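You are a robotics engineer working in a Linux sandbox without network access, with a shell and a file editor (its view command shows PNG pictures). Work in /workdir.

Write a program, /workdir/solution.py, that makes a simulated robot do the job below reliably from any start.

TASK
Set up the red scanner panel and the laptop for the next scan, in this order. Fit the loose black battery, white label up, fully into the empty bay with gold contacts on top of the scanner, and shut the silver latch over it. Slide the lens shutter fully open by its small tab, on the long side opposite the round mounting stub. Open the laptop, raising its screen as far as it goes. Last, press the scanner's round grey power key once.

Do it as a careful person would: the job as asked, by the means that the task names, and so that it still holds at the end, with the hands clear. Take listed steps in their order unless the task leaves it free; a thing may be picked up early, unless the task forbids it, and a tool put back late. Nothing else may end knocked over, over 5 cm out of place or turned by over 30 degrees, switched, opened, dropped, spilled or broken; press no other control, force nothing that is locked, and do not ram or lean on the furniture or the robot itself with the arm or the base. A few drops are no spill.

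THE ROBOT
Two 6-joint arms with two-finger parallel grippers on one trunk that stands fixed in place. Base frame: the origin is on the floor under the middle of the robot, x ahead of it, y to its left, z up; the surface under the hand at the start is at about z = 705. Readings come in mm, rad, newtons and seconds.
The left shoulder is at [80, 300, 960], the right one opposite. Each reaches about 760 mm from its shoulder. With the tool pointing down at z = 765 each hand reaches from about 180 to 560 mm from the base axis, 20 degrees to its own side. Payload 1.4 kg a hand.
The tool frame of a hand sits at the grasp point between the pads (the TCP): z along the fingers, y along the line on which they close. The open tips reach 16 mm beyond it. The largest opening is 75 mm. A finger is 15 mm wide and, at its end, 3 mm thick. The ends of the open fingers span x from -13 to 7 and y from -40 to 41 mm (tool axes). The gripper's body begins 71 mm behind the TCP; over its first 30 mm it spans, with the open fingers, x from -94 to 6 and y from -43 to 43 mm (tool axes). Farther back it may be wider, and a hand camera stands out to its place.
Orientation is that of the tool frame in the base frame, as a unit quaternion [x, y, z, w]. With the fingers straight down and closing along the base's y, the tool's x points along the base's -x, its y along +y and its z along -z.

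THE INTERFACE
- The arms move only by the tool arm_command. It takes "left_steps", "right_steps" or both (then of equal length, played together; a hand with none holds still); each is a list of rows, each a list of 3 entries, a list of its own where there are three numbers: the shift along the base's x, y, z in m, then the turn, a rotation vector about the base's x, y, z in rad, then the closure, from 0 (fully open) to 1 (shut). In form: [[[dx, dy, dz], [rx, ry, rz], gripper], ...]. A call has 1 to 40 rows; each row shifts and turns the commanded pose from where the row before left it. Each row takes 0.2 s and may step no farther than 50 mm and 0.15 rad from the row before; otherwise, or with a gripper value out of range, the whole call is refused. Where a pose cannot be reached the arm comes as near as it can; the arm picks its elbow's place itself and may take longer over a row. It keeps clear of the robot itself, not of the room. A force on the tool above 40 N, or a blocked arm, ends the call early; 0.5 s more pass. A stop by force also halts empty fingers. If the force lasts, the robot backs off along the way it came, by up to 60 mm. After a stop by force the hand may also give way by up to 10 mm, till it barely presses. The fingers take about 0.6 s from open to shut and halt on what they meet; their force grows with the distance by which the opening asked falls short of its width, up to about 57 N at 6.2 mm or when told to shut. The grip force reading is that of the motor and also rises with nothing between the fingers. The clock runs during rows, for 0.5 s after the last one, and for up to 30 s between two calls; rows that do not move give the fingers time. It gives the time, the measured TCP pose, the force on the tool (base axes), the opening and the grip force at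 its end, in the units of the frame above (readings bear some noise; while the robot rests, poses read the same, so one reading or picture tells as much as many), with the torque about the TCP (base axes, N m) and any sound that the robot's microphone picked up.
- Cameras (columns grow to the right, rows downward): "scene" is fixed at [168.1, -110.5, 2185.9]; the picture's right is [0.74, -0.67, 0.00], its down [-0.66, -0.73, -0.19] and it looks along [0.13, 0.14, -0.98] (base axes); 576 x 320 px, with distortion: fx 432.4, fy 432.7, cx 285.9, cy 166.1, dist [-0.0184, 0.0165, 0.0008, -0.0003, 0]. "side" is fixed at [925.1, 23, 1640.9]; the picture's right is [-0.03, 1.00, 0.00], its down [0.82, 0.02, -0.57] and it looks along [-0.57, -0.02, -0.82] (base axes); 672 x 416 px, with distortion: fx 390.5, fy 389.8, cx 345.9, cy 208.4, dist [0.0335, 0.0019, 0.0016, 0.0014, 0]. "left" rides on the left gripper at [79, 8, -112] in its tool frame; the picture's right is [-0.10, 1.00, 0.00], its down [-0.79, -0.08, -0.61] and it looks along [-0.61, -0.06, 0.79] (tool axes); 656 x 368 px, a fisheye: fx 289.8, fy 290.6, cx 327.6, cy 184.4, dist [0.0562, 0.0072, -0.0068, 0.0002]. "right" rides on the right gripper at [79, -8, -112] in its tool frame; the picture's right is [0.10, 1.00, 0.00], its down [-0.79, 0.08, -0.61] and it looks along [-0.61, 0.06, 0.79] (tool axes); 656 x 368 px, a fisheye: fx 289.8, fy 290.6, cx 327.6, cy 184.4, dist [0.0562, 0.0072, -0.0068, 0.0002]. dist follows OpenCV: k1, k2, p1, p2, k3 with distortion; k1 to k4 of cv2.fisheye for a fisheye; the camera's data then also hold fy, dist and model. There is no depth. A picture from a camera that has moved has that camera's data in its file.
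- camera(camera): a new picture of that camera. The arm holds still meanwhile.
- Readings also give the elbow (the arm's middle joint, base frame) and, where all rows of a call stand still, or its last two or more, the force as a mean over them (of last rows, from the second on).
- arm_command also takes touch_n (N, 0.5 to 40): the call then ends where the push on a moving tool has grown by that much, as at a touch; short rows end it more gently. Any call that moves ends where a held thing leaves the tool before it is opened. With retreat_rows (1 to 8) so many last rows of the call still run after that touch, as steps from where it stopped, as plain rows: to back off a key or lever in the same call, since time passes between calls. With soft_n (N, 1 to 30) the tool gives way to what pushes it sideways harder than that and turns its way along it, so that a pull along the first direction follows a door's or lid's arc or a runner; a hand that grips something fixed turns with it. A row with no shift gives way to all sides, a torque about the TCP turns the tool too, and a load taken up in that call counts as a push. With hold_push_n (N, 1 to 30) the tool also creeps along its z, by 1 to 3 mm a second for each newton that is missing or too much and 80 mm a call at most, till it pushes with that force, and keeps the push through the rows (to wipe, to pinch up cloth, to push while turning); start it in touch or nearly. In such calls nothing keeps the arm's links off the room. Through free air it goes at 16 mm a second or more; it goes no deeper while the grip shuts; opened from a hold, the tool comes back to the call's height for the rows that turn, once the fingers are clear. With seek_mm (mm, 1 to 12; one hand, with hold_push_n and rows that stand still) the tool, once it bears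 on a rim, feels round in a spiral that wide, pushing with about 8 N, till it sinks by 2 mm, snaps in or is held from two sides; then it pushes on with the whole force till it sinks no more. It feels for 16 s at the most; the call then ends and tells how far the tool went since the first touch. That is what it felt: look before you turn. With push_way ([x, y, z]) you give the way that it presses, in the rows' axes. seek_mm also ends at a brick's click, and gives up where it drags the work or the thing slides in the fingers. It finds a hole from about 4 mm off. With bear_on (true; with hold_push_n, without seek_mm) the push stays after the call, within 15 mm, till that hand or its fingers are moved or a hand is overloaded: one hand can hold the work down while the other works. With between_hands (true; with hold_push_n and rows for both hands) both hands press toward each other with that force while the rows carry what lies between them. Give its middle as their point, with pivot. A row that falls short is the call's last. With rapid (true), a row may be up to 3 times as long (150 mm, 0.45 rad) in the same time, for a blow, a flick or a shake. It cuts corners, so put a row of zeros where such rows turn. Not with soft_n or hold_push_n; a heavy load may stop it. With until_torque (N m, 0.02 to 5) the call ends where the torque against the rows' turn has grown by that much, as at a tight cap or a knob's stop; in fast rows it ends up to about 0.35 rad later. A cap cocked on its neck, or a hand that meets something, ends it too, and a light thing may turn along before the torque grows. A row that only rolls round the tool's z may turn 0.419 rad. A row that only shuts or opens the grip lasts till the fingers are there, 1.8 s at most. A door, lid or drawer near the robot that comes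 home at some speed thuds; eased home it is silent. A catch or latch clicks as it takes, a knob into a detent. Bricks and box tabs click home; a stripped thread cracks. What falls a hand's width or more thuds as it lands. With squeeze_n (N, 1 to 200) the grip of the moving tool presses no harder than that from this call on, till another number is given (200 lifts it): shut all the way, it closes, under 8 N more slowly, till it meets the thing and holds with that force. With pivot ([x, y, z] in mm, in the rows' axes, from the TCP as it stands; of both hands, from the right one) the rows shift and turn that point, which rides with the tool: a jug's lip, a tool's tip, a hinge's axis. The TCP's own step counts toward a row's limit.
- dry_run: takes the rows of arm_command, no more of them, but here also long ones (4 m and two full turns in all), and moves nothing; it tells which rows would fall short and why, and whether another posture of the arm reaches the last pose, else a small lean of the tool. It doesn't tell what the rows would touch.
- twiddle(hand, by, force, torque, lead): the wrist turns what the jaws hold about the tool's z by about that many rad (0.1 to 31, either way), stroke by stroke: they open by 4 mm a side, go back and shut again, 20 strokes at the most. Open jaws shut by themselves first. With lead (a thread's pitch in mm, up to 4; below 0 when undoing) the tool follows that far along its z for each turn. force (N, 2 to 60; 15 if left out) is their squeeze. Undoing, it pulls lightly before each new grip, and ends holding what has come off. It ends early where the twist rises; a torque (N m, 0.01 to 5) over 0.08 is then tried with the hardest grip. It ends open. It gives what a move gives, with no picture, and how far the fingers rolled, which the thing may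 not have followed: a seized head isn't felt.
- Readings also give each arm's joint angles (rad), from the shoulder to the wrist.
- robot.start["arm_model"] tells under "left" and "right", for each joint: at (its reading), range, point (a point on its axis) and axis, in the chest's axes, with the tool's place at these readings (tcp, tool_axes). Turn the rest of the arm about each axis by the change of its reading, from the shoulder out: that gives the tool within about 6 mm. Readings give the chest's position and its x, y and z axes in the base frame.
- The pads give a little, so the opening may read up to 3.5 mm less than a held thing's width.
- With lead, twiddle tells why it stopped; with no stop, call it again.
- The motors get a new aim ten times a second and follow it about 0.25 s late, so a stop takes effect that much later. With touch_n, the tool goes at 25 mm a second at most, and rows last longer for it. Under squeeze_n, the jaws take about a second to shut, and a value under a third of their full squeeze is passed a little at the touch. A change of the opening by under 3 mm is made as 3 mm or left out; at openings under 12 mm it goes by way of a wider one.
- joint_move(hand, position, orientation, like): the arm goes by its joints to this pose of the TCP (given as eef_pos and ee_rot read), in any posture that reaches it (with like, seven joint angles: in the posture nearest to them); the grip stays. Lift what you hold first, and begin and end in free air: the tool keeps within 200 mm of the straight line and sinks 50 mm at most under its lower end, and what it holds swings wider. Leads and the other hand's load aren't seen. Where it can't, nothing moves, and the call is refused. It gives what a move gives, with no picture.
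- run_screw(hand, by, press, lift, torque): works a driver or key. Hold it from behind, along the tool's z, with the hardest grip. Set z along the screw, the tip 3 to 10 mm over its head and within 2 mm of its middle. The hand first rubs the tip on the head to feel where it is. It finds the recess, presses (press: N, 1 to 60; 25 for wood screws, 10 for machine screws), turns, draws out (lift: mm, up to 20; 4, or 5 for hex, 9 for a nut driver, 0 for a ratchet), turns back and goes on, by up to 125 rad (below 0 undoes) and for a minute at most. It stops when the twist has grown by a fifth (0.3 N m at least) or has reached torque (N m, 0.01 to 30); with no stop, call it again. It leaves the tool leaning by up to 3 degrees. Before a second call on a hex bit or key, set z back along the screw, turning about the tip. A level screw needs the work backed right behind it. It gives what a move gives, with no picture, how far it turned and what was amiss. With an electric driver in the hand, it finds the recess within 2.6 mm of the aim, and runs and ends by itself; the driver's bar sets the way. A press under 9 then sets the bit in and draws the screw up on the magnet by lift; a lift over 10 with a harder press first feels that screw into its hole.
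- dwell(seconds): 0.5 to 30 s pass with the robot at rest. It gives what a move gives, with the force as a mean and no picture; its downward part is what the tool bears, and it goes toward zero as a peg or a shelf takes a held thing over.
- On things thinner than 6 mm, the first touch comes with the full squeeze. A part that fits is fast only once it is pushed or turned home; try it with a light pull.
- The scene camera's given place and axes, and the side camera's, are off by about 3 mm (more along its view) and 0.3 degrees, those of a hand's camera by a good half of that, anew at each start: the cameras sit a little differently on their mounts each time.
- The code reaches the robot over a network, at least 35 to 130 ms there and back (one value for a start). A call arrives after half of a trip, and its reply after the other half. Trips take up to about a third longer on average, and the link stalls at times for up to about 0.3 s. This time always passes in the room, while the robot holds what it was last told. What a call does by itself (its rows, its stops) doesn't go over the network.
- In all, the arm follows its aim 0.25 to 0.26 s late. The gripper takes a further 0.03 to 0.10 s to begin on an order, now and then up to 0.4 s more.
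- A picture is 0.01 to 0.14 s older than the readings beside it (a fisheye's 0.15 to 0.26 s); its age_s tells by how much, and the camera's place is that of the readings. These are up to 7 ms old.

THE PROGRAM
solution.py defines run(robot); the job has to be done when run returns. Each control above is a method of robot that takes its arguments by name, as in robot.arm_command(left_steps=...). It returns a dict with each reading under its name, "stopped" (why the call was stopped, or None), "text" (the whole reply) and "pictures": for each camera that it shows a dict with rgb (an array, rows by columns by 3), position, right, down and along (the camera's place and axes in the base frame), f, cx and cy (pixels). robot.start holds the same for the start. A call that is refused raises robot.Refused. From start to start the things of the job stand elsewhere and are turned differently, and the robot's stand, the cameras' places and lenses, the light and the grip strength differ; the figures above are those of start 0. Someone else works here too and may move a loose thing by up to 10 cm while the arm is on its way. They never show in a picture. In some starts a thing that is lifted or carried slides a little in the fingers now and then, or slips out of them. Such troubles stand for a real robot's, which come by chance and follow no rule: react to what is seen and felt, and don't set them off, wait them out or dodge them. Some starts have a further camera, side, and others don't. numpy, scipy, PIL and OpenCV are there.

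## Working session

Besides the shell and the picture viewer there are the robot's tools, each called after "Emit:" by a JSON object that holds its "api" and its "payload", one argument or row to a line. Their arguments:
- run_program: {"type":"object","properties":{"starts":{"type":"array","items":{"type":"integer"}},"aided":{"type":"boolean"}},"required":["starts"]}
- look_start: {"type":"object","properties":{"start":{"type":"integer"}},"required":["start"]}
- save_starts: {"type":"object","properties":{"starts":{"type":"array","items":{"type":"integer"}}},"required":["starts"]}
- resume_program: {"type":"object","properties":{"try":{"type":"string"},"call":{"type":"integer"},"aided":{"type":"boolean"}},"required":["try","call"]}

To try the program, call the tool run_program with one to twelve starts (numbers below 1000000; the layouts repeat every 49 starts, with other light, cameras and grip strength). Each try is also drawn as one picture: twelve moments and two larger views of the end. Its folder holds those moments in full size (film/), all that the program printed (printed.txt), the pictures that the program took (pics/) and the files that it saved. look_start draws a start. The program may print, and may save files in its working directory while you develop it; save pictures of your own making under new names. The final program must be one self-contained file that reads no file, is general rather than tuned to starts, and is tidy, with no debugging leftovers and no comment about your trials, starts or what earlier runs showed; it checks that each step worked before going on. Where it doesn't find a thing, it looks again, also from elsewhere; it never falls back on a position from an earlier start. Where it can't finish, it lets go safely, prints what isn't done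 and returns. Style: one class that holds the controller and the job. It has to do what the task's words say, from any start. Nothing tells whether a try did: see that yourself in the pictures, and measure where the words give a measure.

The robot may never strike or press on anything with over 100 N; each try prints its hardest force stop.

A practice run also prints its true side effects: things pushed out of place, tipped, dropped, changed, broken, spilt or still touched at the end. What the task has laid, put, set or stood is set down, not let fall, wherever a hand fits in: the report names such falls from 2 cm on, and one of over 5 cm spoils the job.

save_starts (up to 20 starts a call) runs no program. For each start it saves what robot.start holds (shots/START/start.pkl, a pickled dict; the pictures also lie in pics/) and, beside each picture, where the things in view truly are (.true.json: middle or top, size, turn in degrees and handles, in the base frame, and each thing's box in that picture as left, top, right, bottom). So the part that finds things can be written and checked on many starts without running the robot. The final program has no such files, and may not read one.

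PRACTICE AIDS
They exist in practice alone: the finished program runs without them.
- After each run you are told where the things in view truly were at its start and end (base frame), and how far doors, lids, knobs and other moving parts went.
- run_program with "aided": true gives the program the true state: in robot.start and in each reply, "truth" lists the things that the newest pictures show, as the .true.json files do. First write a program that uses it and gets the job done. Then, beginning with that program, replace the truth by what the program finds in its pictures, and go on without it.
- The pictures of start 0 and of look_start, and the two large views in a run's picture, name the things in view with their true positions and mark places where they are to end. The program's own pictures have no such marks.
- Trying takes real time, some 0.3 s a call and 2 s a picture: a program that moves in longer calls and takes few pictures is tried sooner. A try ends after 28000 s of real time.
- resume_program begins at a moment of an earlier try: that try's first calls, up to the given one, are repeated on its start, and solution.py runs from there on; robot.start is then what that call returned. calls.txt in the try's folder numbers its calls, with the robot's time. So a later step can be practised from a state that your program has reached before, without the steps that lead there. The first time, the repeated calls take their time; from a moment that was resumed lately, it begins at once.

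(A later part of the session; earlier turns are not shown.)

View /workdir/runs/072_start603/film.png

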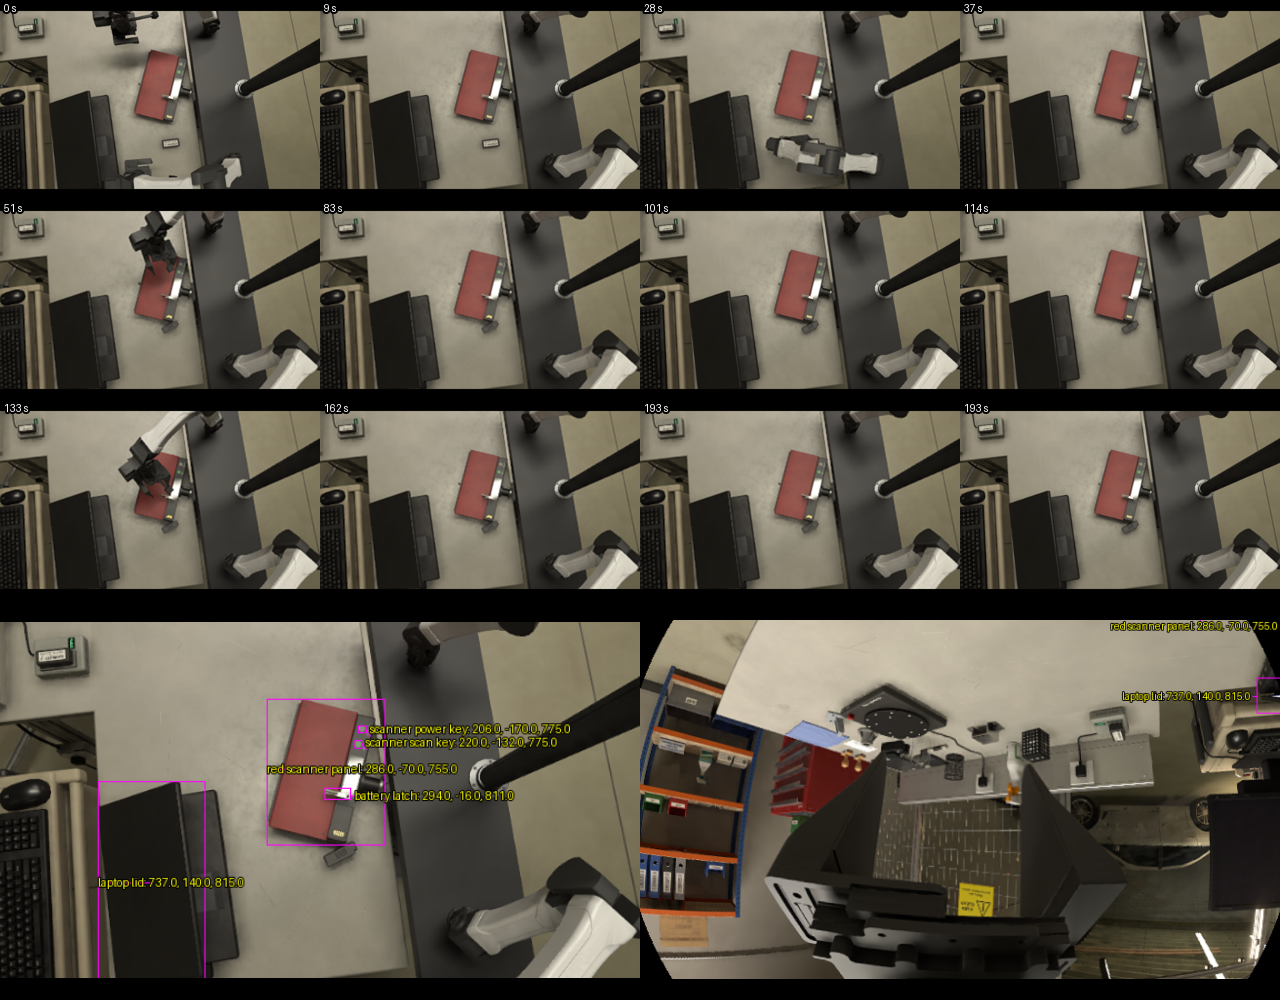

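```bash
cd /workdir && cat src/60_battery.py
```

```text
    # ------------------------------------------------------------------------ battery

    def faces(self):
        """Which face of the battery may be up: once it has been moved, it may be tipped."""
        return ['label'] if self.taken_from is None else ['label', *ROLLS]

    def see_battery(self, view, near, radius=140):
        """Finds the battery near a point; a sure match of any face goes before a doubtful one."""
        floors = (TABLE + RED_TOP, TABLE) if near[2] > TABLE + 55 else (TABLE, TABLE + RED_TOP)
        self.face = next((face for strict in (True, False) for face in self.faces() for floor in floors
                          if self.detect(view, face, near[:2], radius, floor, strict=strict)), None)
        self.orient(view)
        return self.face

    def orient(self, view):
        """Tells which way round the battery lies: by its label's bolder line, or by the notch in its back."""
        to_camera = inverse(self.camera_frame(view)) @ self.frame('battery') if self.face else None
        if self.face == 'label':
            pixels = project(view, carry(to_camera, LABEL)).reshape(24, -1, 2)
            light, shown = sample(view['planes'][LIGHT], pixels), (sample(view['free'], pixels) > 0.9).all(0)
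            ink = (1 - light / (cv2.morphologyEx(light, cv2.MORPH_CLOSE, np.ones((9, 9))) + 1e-3)) * shown
            turned = ink[13:22, 4:-4].mean() > ink[2:11, 4:-4].mean() + 0.005
        elif self.face == 'flank':
            filled = sample(view['planes'][GREY], project(view, carry(to_camera, CORNERS))).reshape(2, 2, 2, 2)
            turned = np.subtract(*filled.mean((1, 3)).min(1)) > 0.04
        else:
            return
        if turned:
            self.anchor['battery'] = self.anchor['battery'] @ turn('z', np.pi)
            signs = np.ones(len(self.state))
            signs[SLOT['battery']] = -1, -1, 1, -1, -1, 1
            self.state, self.spread = self.state * signs, self.spread * np.outer(signs, signs)

    def battery_places(self):
        """Where to look for the battery: where it was, where a fixed camera shows its like, and then all over."""
        if 'battery' in self.anchor:
            yield carry(self.frame('battery'), [0, 0, 32])
        for hand in SIDE:
            self.park(hand)
        for view in [self.look(camera) for camera in self.fixed_cameras]:
            for face in self.faces():
                if self.detect(view, face, (400, 50), 420):
                    yield carry(self.frame('battery'), [0, 0, 32])
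        yield carry(self.frame('scanner'), [20, 0, 100])
        yield from LOOKOUTS

    def find_battery(self):
        """Looks for the battery from near by, at one place after the other."""
        eye = None
        for point in self.battery_places():
            view = self.inspect(point, distances=(215, 255) if eye is None else (255, 320), shun=eye)
            self.correct(view, 'scanner')
            if self.see_battery(view, point, 140 if eye is None else 200):
                return
            eye = self.camera_frame(view)[:3, 3]
        raise RuntimeError('the battery is not to be seen')

    def stops(self, spot, shares=(0,)):
        """Free places for the battery on top of the scanner, and on the table by shares of the way to the laptop."""
        x, y, yaw = grid((25, 45, 70), (-100, -30, 105), np.arange(0, 360, 45) * DEG)
        yaws = heading(spot) + np.arange(0, 360, 45 if len(shares) < 2 else 20) * DEG
        way = (self.frame('laptop') @ MIDDLE['laptop'] - spot)[:2, 3]
        stops = [self.frame('scanner') @ shift(x, y, RED_TOP) @ turn('z', yaw)]
        stops += [shift(*spot[:2, 3] + share * way, TABLE) @ turn('z', yaws) for share in shares]
        stops = np.concatenate(stops)
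        return stops[self.room_around('battery', stops) > (10 if self.face == 'label' else 18)]

    def plan_chain(self, goals, scores, final):
        """The hand, the grasp and the goal of the first carry of the best chain that ends where final is finite.

        The scores are those of the grasps at the battery's place and then at each of the goals.
        """
        ease = np.array([(np.minimum(row, scores[1:]) - self.grasp_cost).max((1, 2)) for row in scores])
        choices = direct = np.minimum(ease, final)
        for _ in range(3):
            choices = np.maximum(direct, np.minimum(ease + 8, choices[1:].max(1)) - 7)
        goal = choices[0].argmax()
        carries = np.minimum(scores[0], scores[1 + goal]) - self.grasp_cost
        hand, grasp = np.unravel_index(carries.argmax(), carries.shape)
        return (list(SIDE)[hand], grasp, goals[goal]) if np.isfinite(choices[0, goal]) else None

    def plan_carry(self):
        """The next carry on the way to the bay: to the bay itself (None), or to a stop for a better grasp."""
        battery, scanner, stops = self.frame('battery'), self.frame('scanner'), []
        scores = self.grasp_scores([battery, scanner @ BAY])
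        dips = scanner @ np.array([[dipped(side, 0, 5, 1)] for side in (1, -1)]) @ GRASPS
        scores[1][np.array([self.joint_room(hand, backward(hand, dips)).max(0) < 0.04 for hand in SIDE])] = -np.inf
        if not np.isfinite(scores.max((1, 2))).all():
            return None
        if (scores.min(0) - self.grasp_cost).max() < 6:
            stops = self.stops(battery)
            scores = np.concatenate([scores, self.grasp_scores(stops)])
        return self.plan_chain([None, *stops], scores, [np.inf] + [-np.inf] * len(stops))

    def plan_stow(self, shares=()):
        """A carry that lays the battery down at any of its stops."""
        stops = self.stops(self.frame('battery'), shares)
        return self.plan_chain(stops, self.grasp_scores([self.frame('battery'), *stops]), np.inf)

    def plan_righting(self):
        """A carry toward standing a tipped battery on its end, such that it can then be taken from another side."""
        stops = self.stops(self.frame('battery'), TABLE_STOPS)
        scores = self.grasp_scores([self.frame('battery'), *stops])
        ends = np.concatenate([stops @ shift(z=42) @ turn('x', side * np.pi / 2) @ shift(z=-15) for side in (1, -1)])
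        onward = self.grasp_scores(rolled(ends, ROLLS[self.face]))
        worth = np.minimum(onward, scores.max(0)).max((1, 2)) - 3 * is_up(ends)
        ends, worth = ends[worth > -np.inf], worth[worth > -np.inf]
        return self.plan_chain([*stops, *ends], np.array([*scores, *self.grasp_scores(ends)]),
                               [-np.inf] * len(stops) + list(worth))

    def grasp_scores(self, places):
        """The scores of all grasps of the battery, by place, hand and grasp."""
        scores = []
        for pose in places:
            paths = shift(z=np.linspace(0, hover_height(pose), 3)) @ (pose @ GRASPS)[:, None]
            touch = ('battery', 'rim', 'strip', 'scanner') if is_up(pose) else ('battery',)
            scores.append([self.rate(hand, paths, GAPE, touch, {'battery': pose}, 1.0) for hand in SIDE])
        return np.array(scores)

    def follow_battery(self, view):
        """Corrects the battery's place by a hand that hovers over it; searches for it if it is not there."""
        self.correct(view, 'scanner')
        if self.face == 'end':
            self.doubt('battery', [5, 1, 5, 0.01, 0.04, 0.01])
            self.correct(view, 'back')
            return
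        self.doubt('battery', [2, 2, 0 if self.face == 'label' else 2, 0, 0, 0.03])
        if self.correct(view, self.face, share=0.85 if self.face == 'label' else 0.5, least=20):
            self.orient(view)
        else:
            self.see_battery(view, self.frame('battery')[:3, 3])

    def pick(self, hand, index):
        """Takes the battery with one of the grasps; False if it is not seen where the plan took it to be."""
        self.calibrate(hand)
        planned, face, grasp = self.frame('battery'), self.face, GRASPS[index]
        heights = (hover_height(planned), 24, 0) if face == 'label' else (hover_height(planned), 0)
        self.travel(hand, shift(z=heights[0]) @ planned @ grasp, GAPE)
        for above, below in zip(heights, heights[1:]):
            self.follow_battery(self.look(hand))
            change = inverse(planned) @ self.frame('battery')
            if self.face != face or norm(change[:2, 3]) > 15 or abs(heading(change)) > 10 * DEG:
                self.grasp_cost[norm(GRASPS[:, :3, 2] - grasp[:3, 2]) < 0.01] += 3 * (not self.face)
                self.move(hand, shift(z=heights[0] - above + 10) @ self.tool(hand))
                return False
            pose = self.frame('battery') @ grasp
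            self.settle(hand, shift(z=above) @ pose, 2.5, 2)
            self.settle(hand, shift(z=below) @ pose, 1.5, 3)
        self.grip(hand, 0)
        if not (33 if face == 'label' else 24) < self.width(hand) < 42:
            raise RuntimeError('the fingers missed the battery')
        self.taken_from, gripped = self.frame('battery'), self.tool(hand) @ inverse(grasp)
        offset = (inverse(gripped) @ self.taken_from)[1:3, 3]
        self.place('battery', gripped @ shift(0, *offset), [1, 2, 2, 0.03, 0.01, 0.01], hand)
        self.move(hand, shift(z=35) @ pose)
        self.see_held(hand)
        return True

    def see_held(self, hand):
        """Measures how the battery sits in the fingers, where it may have slid, and where the scanner is."""
        view = self.look(hand)
        self.doubt('battery', [0.1, 2, 3, 0.04, 0.002, 0.002] if self.face == 'label' else [0.1, 0.4, 0.4, 0.01, 0, 0])
        if self.face == 'label' and not self.correct(view, 'label', share=0.8):
            self.doubt('battery', [0.3, 5, 5, 0.15, 0.01, 0.01])
            self.correct(view, 'label', share=0.7)
        self.doubt(hand + ' play', PLAY)
        if not self.correct(view, 'scanner', 'latch'):
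            self.correct(view, 'scanner')

    def held(self):
        """The battery's pose in the tool that holds it."""
        return inverse(self.tool(self.holder)) @ self.frame('battery')

    def holding_at(self, pose):
        """The tool pose that puts the held battery at the pose."""
        return pose @ inverse(self.held())

    def let_go(self, hand):
        """Opens the fingers round the battery, which stands on something, and draws them out."""
        self.holder, pose = 'room', self.frame('battery')
        self.place('battery', pose, [2, 2, 2, 0.04, 0.04, 0.04])
        self.relax(hand)
        self.grip(hand, GAPE)
        self.move(hand, shift(z=45) @ self.tool(hand))

    def set_down(self, hand, pose):
        """Sets the held battery down at the pose."""
        offset = inverse(self.frame('scanner')) @ pose
        self.travel(hand, self.holding_at(shift(z=35) @ pose))
        self.see_held(hand)
        pose = self.frame('scanner') @ offset if is_up(pose) else pose
        self.settle(hand, self.holding_at(shift(z=35) @ pose), 2, 1)
        self.move(hand, self.holding_at(shift(z=-12) @ pose), pace=8)
        self.let_go(hand)

    def put_aside(self, hand):
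        """Sets the held battery down on the scanner or where it was taken from, whichever is handier."""
        spots = self.stops(self.taken_from)
        paths = shift(z=np.array([35, 0])) @ self.holding_at(spots)[:, None]
        way = norm((spots - self.frame('battery'))[:, :3, 3])
        index = self.best_path(paths, way / 30, GAPE, [hand], touch=('scanner', 'table'))[1]
        if index is None:
            raise RuntimeError('there is no place to set the battery down')
        self.set_down(hand, spots[index])

    def in_bay(self):
        """How far the battery is from its seat: sideways, upward and by its tilt."""
        seat = inverse(self.frame('scanner') @ BAY) @ self.frame('battery')
        return norm(seat[:2, 3]), seat[2, 3], angle_between(seat[:3, 2], UP)

    def is_seated(self):
        """Whether the battery is seen in its seat, or near it after it was heard to snap in."""
        snapped = 'snap' in self.heard and 'pop' not in self.heard
        return np.less(self.in_bay(), (6, 7, 6 * DEG) if snapped else (3, 2.5, 3 * DEG)).all()

    def over_bay(self, *dip):
        """The tool pose that holds the battery dipped over the bay."""
        return self.holding_at(self.frame('scanner') @ dipped(*dip))

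    def dip(self, hand, side):
        """Dips a corner of the battery into the bay, levels it lightly against the walls and presses it home."""
        start, ahead = self.over_bay(side, 4, 2.5, 1), 0
        self.settle(hand, start, 3.5, 2, pace=6)
        self.note('down', False)
        for dip, force in (((-2, 2.5, 1), (4, 3.5)), ((-1, -2, 0), (3, 2.5)), ((0, -8, 0), (1, 1.5))):
            goal = self.over_bay(side, *dip)
            give = self.give(hand, self.frame('scanner')[:3, :2] @ np.multiply(force, [side, 1]))
            self.play(hand, self.aims(hand, [goal], start, give - ahead), 8, still=0)
            start, ahead = goal, give
        self.note('in', False)
        for _ in range(2):
            if 'snap' not in self.heard and self.in_bay()[1] < 6:
                self.play(hand, [self.aim[hand] + self.give(hand, -8 * UP)], 8)
        self.relax(hand)

    def insert(self, hand):
        """Tries to set the held battery into the bay till it is seated, and lets go of it there."""
        self.travel(hand, shift(z=45) @ self.over_bay(1, 0, 0, 0))
        self.see_held(hand)
        paths = np.array([[self.over_bay(side, 0, height, 1) for height in (12, 5)] for side in (1, -1)])
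        scores = np.maximum(self.rate(hand, paths, self.width(hand), ('rim', 'strip', 'post', 'bar')),
                            self.joint_room(hand, backward(hand, paths)).min(1) - 9)
        side = (1, -1)[scores.argmax()]
        for _ in range(4):
            self.settle(hand, self.over_bay(side, 0, 15, 1), 2, 2)
            self.see_held(hand)
            self.settle(hand, self.over_bay(side, 4, 11, 1), 1.5, 3)
            self.note('hover', False)
            self.heard, sag = '', self.aim[hand] - self.read_joints(hand)
            self.dip(hand, side)
            self.doubt('scanner', NUDGED)
            self.see_held(hand)
            self.note('end', False)
            if 'snap' in self.heard or self.is_seated():
                self.let_go(hand)
                return
            self.play(hand, [self.read_joints(hand) + sag], 10, still=0)
            self.move(hand, shift(z=14) @ self.tool(hand), pace=8)
        raise RuntimeError('the battery does not go into the bay')

    def next_carry(self):
        """Plans a carry. A scanner that lies too far off is slid nearer first, with the battery on top of it."""
        if self.face != 'label':
            return self.plan_righting() if self.face in ROLLS else self.plan_stow(TABLE_STOPS)
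        if not self.plan_carry():
            if is_up(self.frame('battery')):
                self.place('battery', self.frame('battery'), [2, 2, 1, 0.01, 0.01, 0.04], 'scanner')
            elif self.plan_stow():
                return self.plan_stow()
            self.bring_within_reach('scanner', self.plan_key, self.plan_shutter, self.plan_carry)
        return self.plan_carry()

    def shift_battery(self, hand, goal):
        """Sets the held battery down on its way; one that stands on its end is next taken from the label's side."""
        self.set_down(hand, goal)
        if self.face == 'end':
            self.face = None
        elif goal[2, 2] < 0.5:
            pose = rolled(self.frame('battery') @ shift(z=4 * (self.face == 'flank')), ROLLS[self.face])
            self.place('battery', pose, [2, 1, 2, 0.01, 0.04, 0.01])
            self.face = 'end'

    def fit_battery(self):
        """Carries the battery, with new grasps on the way if need be, into the bay and sees that it is seated."""
        if self.holder in SIDE:
            self.put_aside(self.holder)
        self.face = None
        for _ in range(14):
            if not self.face:
                self.find_battery()
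            plan = self.next_carry()
            if not plan:
                raise RuntimeError('the battery is out of reach')
            hand, grasp, goal = plan
            if not self.pick(hand, grasp):
                continue
            if goal is not None:
                self.shift_battery(hand, goal)
                continue
            self.insert(hand)
            self.correct(self.look(hand), 'scanner', 'label')
            self.note('left', False)
            if self.is_seated():
                self.place('battery', self.frame('scanner') @ BAY, [0.5] * 3 + [0.005] * 3, 'scanner')
                return True
        return False
```

```bash
cd /workdir && python3 - <<'E'
import cv2,numpy as np
d='runs/072_start603/pics/'
ims=[cv2.imread(d+n+'.png') for n in ('025_left','031_left','041_left','054_left','078_left','050_right')]
cv2.imwrite('v/a.png',np.vstack([np.hstack(ims[i:i+2]) for i in (0,2,4)]))
E
cat src/20_vision.py | head -220
```

```text
# ------------------------------------------------------------------------ how they look

RED, GREEN, LIGHT, DARK, GOLD, PALE, GREY = range(7)
UP, EAST, NORTH = np.eye(3)[[2, 0, 1]]
EDGE = np.dtype([('point', float, 3), ('along', float, 3), ('out', float, 3), ('face', float, 3),
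                 ('colour', int), ('from', int), ('frame', 'U8')])


def line(frame, start, end, out, colour, count, face=UP, seen_from=0):
    """Points on an edge of a coloured face; seen_from limits them to a view from outside (1) or inside (-1)."""
    start, end = np.array(start, float), np.array(end, float)
    return [(start + (k + 0.5) / count * (end - start), unit(end - start), out, face, colour, seen_from, frame)
            for k in range(count)]


def ring(frame, centre, radius, colour, count):
    """Points on the rim of a coloured disc."""
    outs = turn('z', np.arange(count) * 2 * np.pi / count)[:, :3, 0]
    return [(centre + radius * out, np.cross(UP, out), out, UP, colour, 0, frame) for out in outs]


def patch(frame, xs, ys, z, colour, counts, face=UP):
    """Points on the rim of a coloured rectangle."""
    points = []
    for k, sign in enumerate((-1, 1)):
        inset = 0.06 * (xs[1] - xs[0]), 0.06 * (ys[1] - ys[0])
        points += line(frame, (xs[0] + inset[0], ys[k], z), (xs[1] - inset[0], ys[k], z),
                       sign * NORTH, colour, counts[0], face)
        points += line(frame, (xs[k], ys[0] + inset[1], z), (xs[k], ys[1] - inset[1], z),
                       sign * EAST, colour, counts[1], face)
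    return points


def outline(frame, low, high, colour, spacing):
    """Points on all edges of a box, each to be seen only where it bounds the box's silhouette."""
    points, corners, axes = [], np.array([low, high], float), np.eye(3)
    for face, out, a, b in zip(*grid(range(3), range(3), (0, 1), (0, 1))):
        if face != out:
            along = 3 - face - out
            ends = corners.copy()
            ends[:, face], ends[:, out] = corners[a, face], corners[b, out]
            ends[:, along] += 0.05 * (high[along] - low[along]) * np.array([1, -1])
            points += line(frame, *ends, (2 * b - 1) * axes[out], colour,
                           int((high[along] - low[along]) / spacing), (2 * a - 1) * axes[face], -1)
    return points


def scanner_edges():
    """The rims of the scanner's red panel and dark strip, its screws, keys and contacts."""
    points = line('scanner', (-22.1, -150, 69.8), (-22.1, 45, 69.8), -EAST, RED, 20)
    points += line('scanner', (-21.8, 66, 75.8), (-21.8, 147, 75.8), -EAST, RED, 12, seen_from=1)
    points += line('scanner', (-21.8, 66, 70.0), (-21.8, 147, 70.0), -EAST, RED, 12, seen_from=-1)
    points += line('scanner', (117.5, -150, 71.2), (117.5, 150, 71.2), EAST, RED, 28, seen_from=-1)
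    points += line('scanner', (-68, -150, 69), (-68, -35, 69), -EAST, DARK, 8, seen_from=-1)
    points += line('scanner', (-68, 66, 75.5), (-68, 147, 75.5), -EAST, DARK, 8, seen_from=-1)
    for side in (-1, 1):
        points += line('scanner', (-12, 160 * side, 71.2), (110, 160 * side, 71.2), side * NORTH, RED, 14,
                       seen_from=-1)
        for x in (-11.4, 108.5):
            points += ring('scanner', np.array([x, 147.7 * side, 71.5]), 2.3, PALE, 4)
    points += ring('scanner', POWER_KEY, 8.9, LIGHT, 10) + ring('scanner', POWER_KEY + 40 * NORTH, 8.9, GREEN, 10)
    for k in range(-2, 3):
        x = -45.6 + 5.2 * k
        for side in (-1, 1):
            y = 137.5 + 5.2 * side
            points += line('scanner', (x - 1, y, 70.3), (x + 1, y, 70.3), side * NORTH, GOLD, 1)
    for side in (-1, 1):
        x = -45.6 + 11.8 * side
        points += line('scanner', (x, 133, 70.3), (x, 142, 70.3), side * EAST, GOLD, 3)
    return points


def finger_edges(hand):
    """The outline of the open fingers as the hand's own camera sees it."""
    stretches = (((6.5, 40.7, 11), (6.5, 44.3, -9), NORTH, 7), ((6.5, 46.9, -17), (6.5, 57.35, -42), NORTH, 9),
                 ((-15, 37.5, 4), (-45, 39.5, -29), -NORTH, 12))
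    return [point for mirror in np.array([[1, 1, 1], [1, -1, 1]]) for start, end, out, count in stretches
            for point in line(hand, mirror * start, mirror * end, mirror * out, DARK, count, EAST)]


EDGES = {name: np.array(points, EDGE) for name, points in {
    **{hand: finger_edges(hand) for hand in SIDE},
    'scanner': scanner_edges(),
    'label': patch('battery', (-12.2, 12.2), (-33.3, 33.3), 30.5, LIGHT, (6, 12)),
    'back': outline('battery', (-18.5, -41, 2), (18.5, 41, 29.5), GREY, 6),
    'flank': outline('battery', (-14.5, -41, 2), (14.5, 41, 37.5), GREY, 6),
    'laptop': [edge for edge in outline('laptop', (-204, -284, 2), (204, 6, 34), DARK, 14) if edge[0][1] < -30],
    'screen': patch('lid', (-192, 192), (-250, -33), -3.5, LIGHT, (20, 12), -UP),
    'latch': patch('latch', (-6, 54), (-5.5, 5.5), 103, LIGHT, (24, 0)),
    'shutter': patch('shutter', (124, 140), (7.5, 14.5), 52, LIGHT, (10, 0)),
}.items()}


def spots(xs, ys, z, value, frame=np.eye(4)):
    """Marks (x, y, z, value) that tell where a thing has much (1) or little (0) of a colour."""
    points = carry(frame, np.column_stack(grid(xs, ys, [z])))
    return np.column_stack([points, np.full(len(points), value)])


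def laptop_marks(angle):
    """Marks of the dark laptop on the lighter table, with its lid at the angle."""
    lid, across = HINGE @ turn('x', -angle * (angle < 60 * DEG)), np.linspace(-188, 188, 8)
    marks = np.vstack([spots(across, np.linspace(-255, -20, 6), 8, 0, lid), spots(across, [-268], 35, 0),
                       spots([-226, 226], np.linspace(-255, -20, 6), 8, 1, lid),
                       spots(across, [28], 35, 1), spots(across, [-318, -345], 20, 1),
                       spots([-226, 226], [-275, -300], 35, 1)])
    marks[:, 2] = np.round(marks[:, 2] / 25) * 25
    return {LIGHT: marks}


SCANNER_MARKS = {
    RED: np.vstack([spots([-12, 28, 68, 107], np.linspace(-150, 150, 8), 70, 1),
                    spots([-34, 132], np.linspace(-150, 150, 8), 70, 0),
                    spots([-12, 28, 68, 107], [-178, 178], 70, 0)]),
    LIGHT: np.vstack([spots([-32, -58], [-145, -105, -65, 75, 95, 115], 70, 0),
                      spots([-100, 160], [-145, -105, -65, 75, 110, 145], 70, 1)])}
LABEL_MARKS = {
    LIGHT: np.vstack([spots([-8, 0, 8], np.linspace(-28, 28, 7), 30, 1),
                      spots([-16.5, 16.5], np.linspace(-30, 30, 7), 30, 0),
                      spots([-14, -7, 0, 7, 14], [-38.5, 38.5], 30, 0)])}


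def block_marks(half_width, height):
    """Marks of a tipped battery; they spare the middle of its ends, where the contacts may shine."""
    along = np.linspace(-36, 36, 7)
    return {GREY: np.vstack([spots(np.array([-0.8, 0.8]) * half_width, along, height, 1),
                             spots([-5, 5], along[2:-2], height, 1),
                             spots([-half_width - 12, half_width + 12], along, height / 2, 0),
                             spots([-12, -4, 4, 12], [-52, 52], height / 2, 0)])}


def project(view, points):
    """The pixels of points given in the camera's frame."""
    x, y, z = np.moveaxis(points, -1, 0)
    k = view['dist']
    if view['model'] == 'fisheye':
        radius = np.hypot(x, y) + 1e-9
        angle = np.arctan2(radius, z)
        square = np.minimum(angle ** 2, 2.5)
        scale = angle * (1 + square * (k[0] + square * (k[1] + square * (k[2] + square * k[3])))) / radius
        u, v = x * scale, y * scale
    else:
        a, b = x / np.maximum(z, 1), y / np.maximum(z, 1)
        square = np.minimum(a * a + b * b, 2)
        scale = 1 + square * (k[0] + square * (k[1] + square * k[4]))
        u = a * scale + 2 * k[2] * a * b + k[3] * (square + 2 * a * a)
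        v = b * scale + k[2] * (square + 2 * b * b) + 2 * k[3] * a * b
    return np.stack([view['f'] * u + view['cx'], view['fy'] * v + view['cy']], -1)


def sample(image, pixels):
    """An image's values at the pixels, 0 outside it."""
    flat = np.clip(pixels.reshape(-1, 2), -1e4, 1e4).astype(np.float32)
    padded = np.vstack([flat, np.zeros((1024 - len(flat) % 1024, 2), np.float32)]).reshape(-1, 1024, 2)
    return cv2.remap(image, padded, None, cv2.INTER_LINEAR).ravel()[:len(flat)].reshape(pixels.shape[:-1])


def colour_planes(rgb):
    """The planes RED to GREY of a picture, freed of its exposure and colour cast."""
    image = cv2.GaussianBlur(rgb.astype(np.float32), (0, 0), 0.7)
    light = image.mean(2)
    bright = image[light >= np.percentile(light, 60)]
    cast = np.median(bright / bright.mean(1, keepdims=True), 0)
    red, green, blue = np.moveaxis(image / np.clip(cast, 0.8, 1.2) / np.percentile(light, 90), -1, 0)
    light = (red + green + blue) / 3
    return np.float32([red - green, green - red, light, -light, red - blue, green - red, 1.5 * green - 2 * red])


def find_edges(view, colours, pixels, normals, reach):
    """How far along its normal the best fall of each colour lies, and its contrast (0 if there is none)."""
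    steps = np.arange(-np.ceil(reach.max()) - 1.5, np.ceil(reach.max()) + 1.6, 0.5)
    middle = pixels[:, None] + normals[:, None] * steps[:, None]
    lanes = middle[:, :, None] + (normals[:, ::-1] * [1, -1])[:, None, None] * np.array([-1, 0, 1])[:, None]
    profile = np.zeros(middle.shape[:2], np.float32)
    for colour in set(colours):
        profile[colours == colour] = sample(view['planes'][colour], lanes[colours == colour]).mean(2)
    light, free = sample(view['planes'][LIGHT], middle), sample(view['free'], middle) > 0.5
    fall, steps = profile[:, :-4] - profile[:, 4:], steps[2:-2]
    contrast = fall / (light[:, :-4] + light[:, 4:] + 0.2)
    peak = (fall[:, 1:-1] >= fall[:, :-2]) & (fall[:, 1:-1] > fall[:, 2:]) & free[:, 3:-3]
    nearness = 1 - 0.6 * (steps[1:-1] / reach[:, None]) ** 2
    worth = peak * np.sqrt(np.maximum(fall * contrast, 0))[:, 1:-1] * (fall[:, 1:-1] > 0) * nearness * (nearness > 0.39)
    rows, best = np.arange(len(pixels)), worth.argmax(1) + 1
    before, top, after = (fall[rows, best + k] for k in (-1, 0, 1))
    offset = steps[best] + 0.25 * (before - after) / np.minimum(before - 2 * top + after, -1e-6)
    found = worth.max(1) > 0
    return offset * found, contrast[rows, best] * found


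def box_crossed(origin, points, low, high):
    """Whether the straight way from origin to each point goes right through the box."""
    way = points - origin
    way = np.where(np.abs(way) < 1e-9, 1e-9, way)
    a, b = (np.add(low, 1.5) - origin) / way, (np.subtract(high, 1.5) - origin) / way
    enter, leave = np.minimum(a, b).max(-1), np.maximum(a, b).min(-1)
    return (enter < leave) & (enter > 0) & (leave < 1)


# What the filter holds, and how uncertain each value is at first.
UNKNOWNS = {'scanner': [0] * 6, 'laptop': [0] * 6, 'battery': [0] * 6, 'latch': [0], 'shutter': [0], 'lid': [0],
            'scene mount': [3, 3, 5] + [0.005] * 3, 'side mount': [3, 3, 5] + [0.005] * 3}
NUDGED = [1.5, 1.5, 1, 0.012, 0.012, 0.01]    # how far a push may have shifted or tipped the scanner
ASKEW = [3, 3, 4, 0.08, 0.12, 0.1]    # how a battery may lie on the bay's rim
PLAY = np.array([0.003, 0.003, 0.004, 0.008, 0.008, 0.008])
for _hand in SIDE:
    UNKNOWNS.update({_hand: [0.035] * 6, _hand + ' play': list(PLAY), _hand + ' mount': [1.3, 1.3, 2.2] + [0.003] * 3})
_ENDS = np.cumsum([len(spread) for spread in UNKNOWNS.values()])
SLOT = {name: slice(end - len(UNKNOWNS[name]), end) for name, end in zip(UNKNOWNS, _ENDS)}
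```

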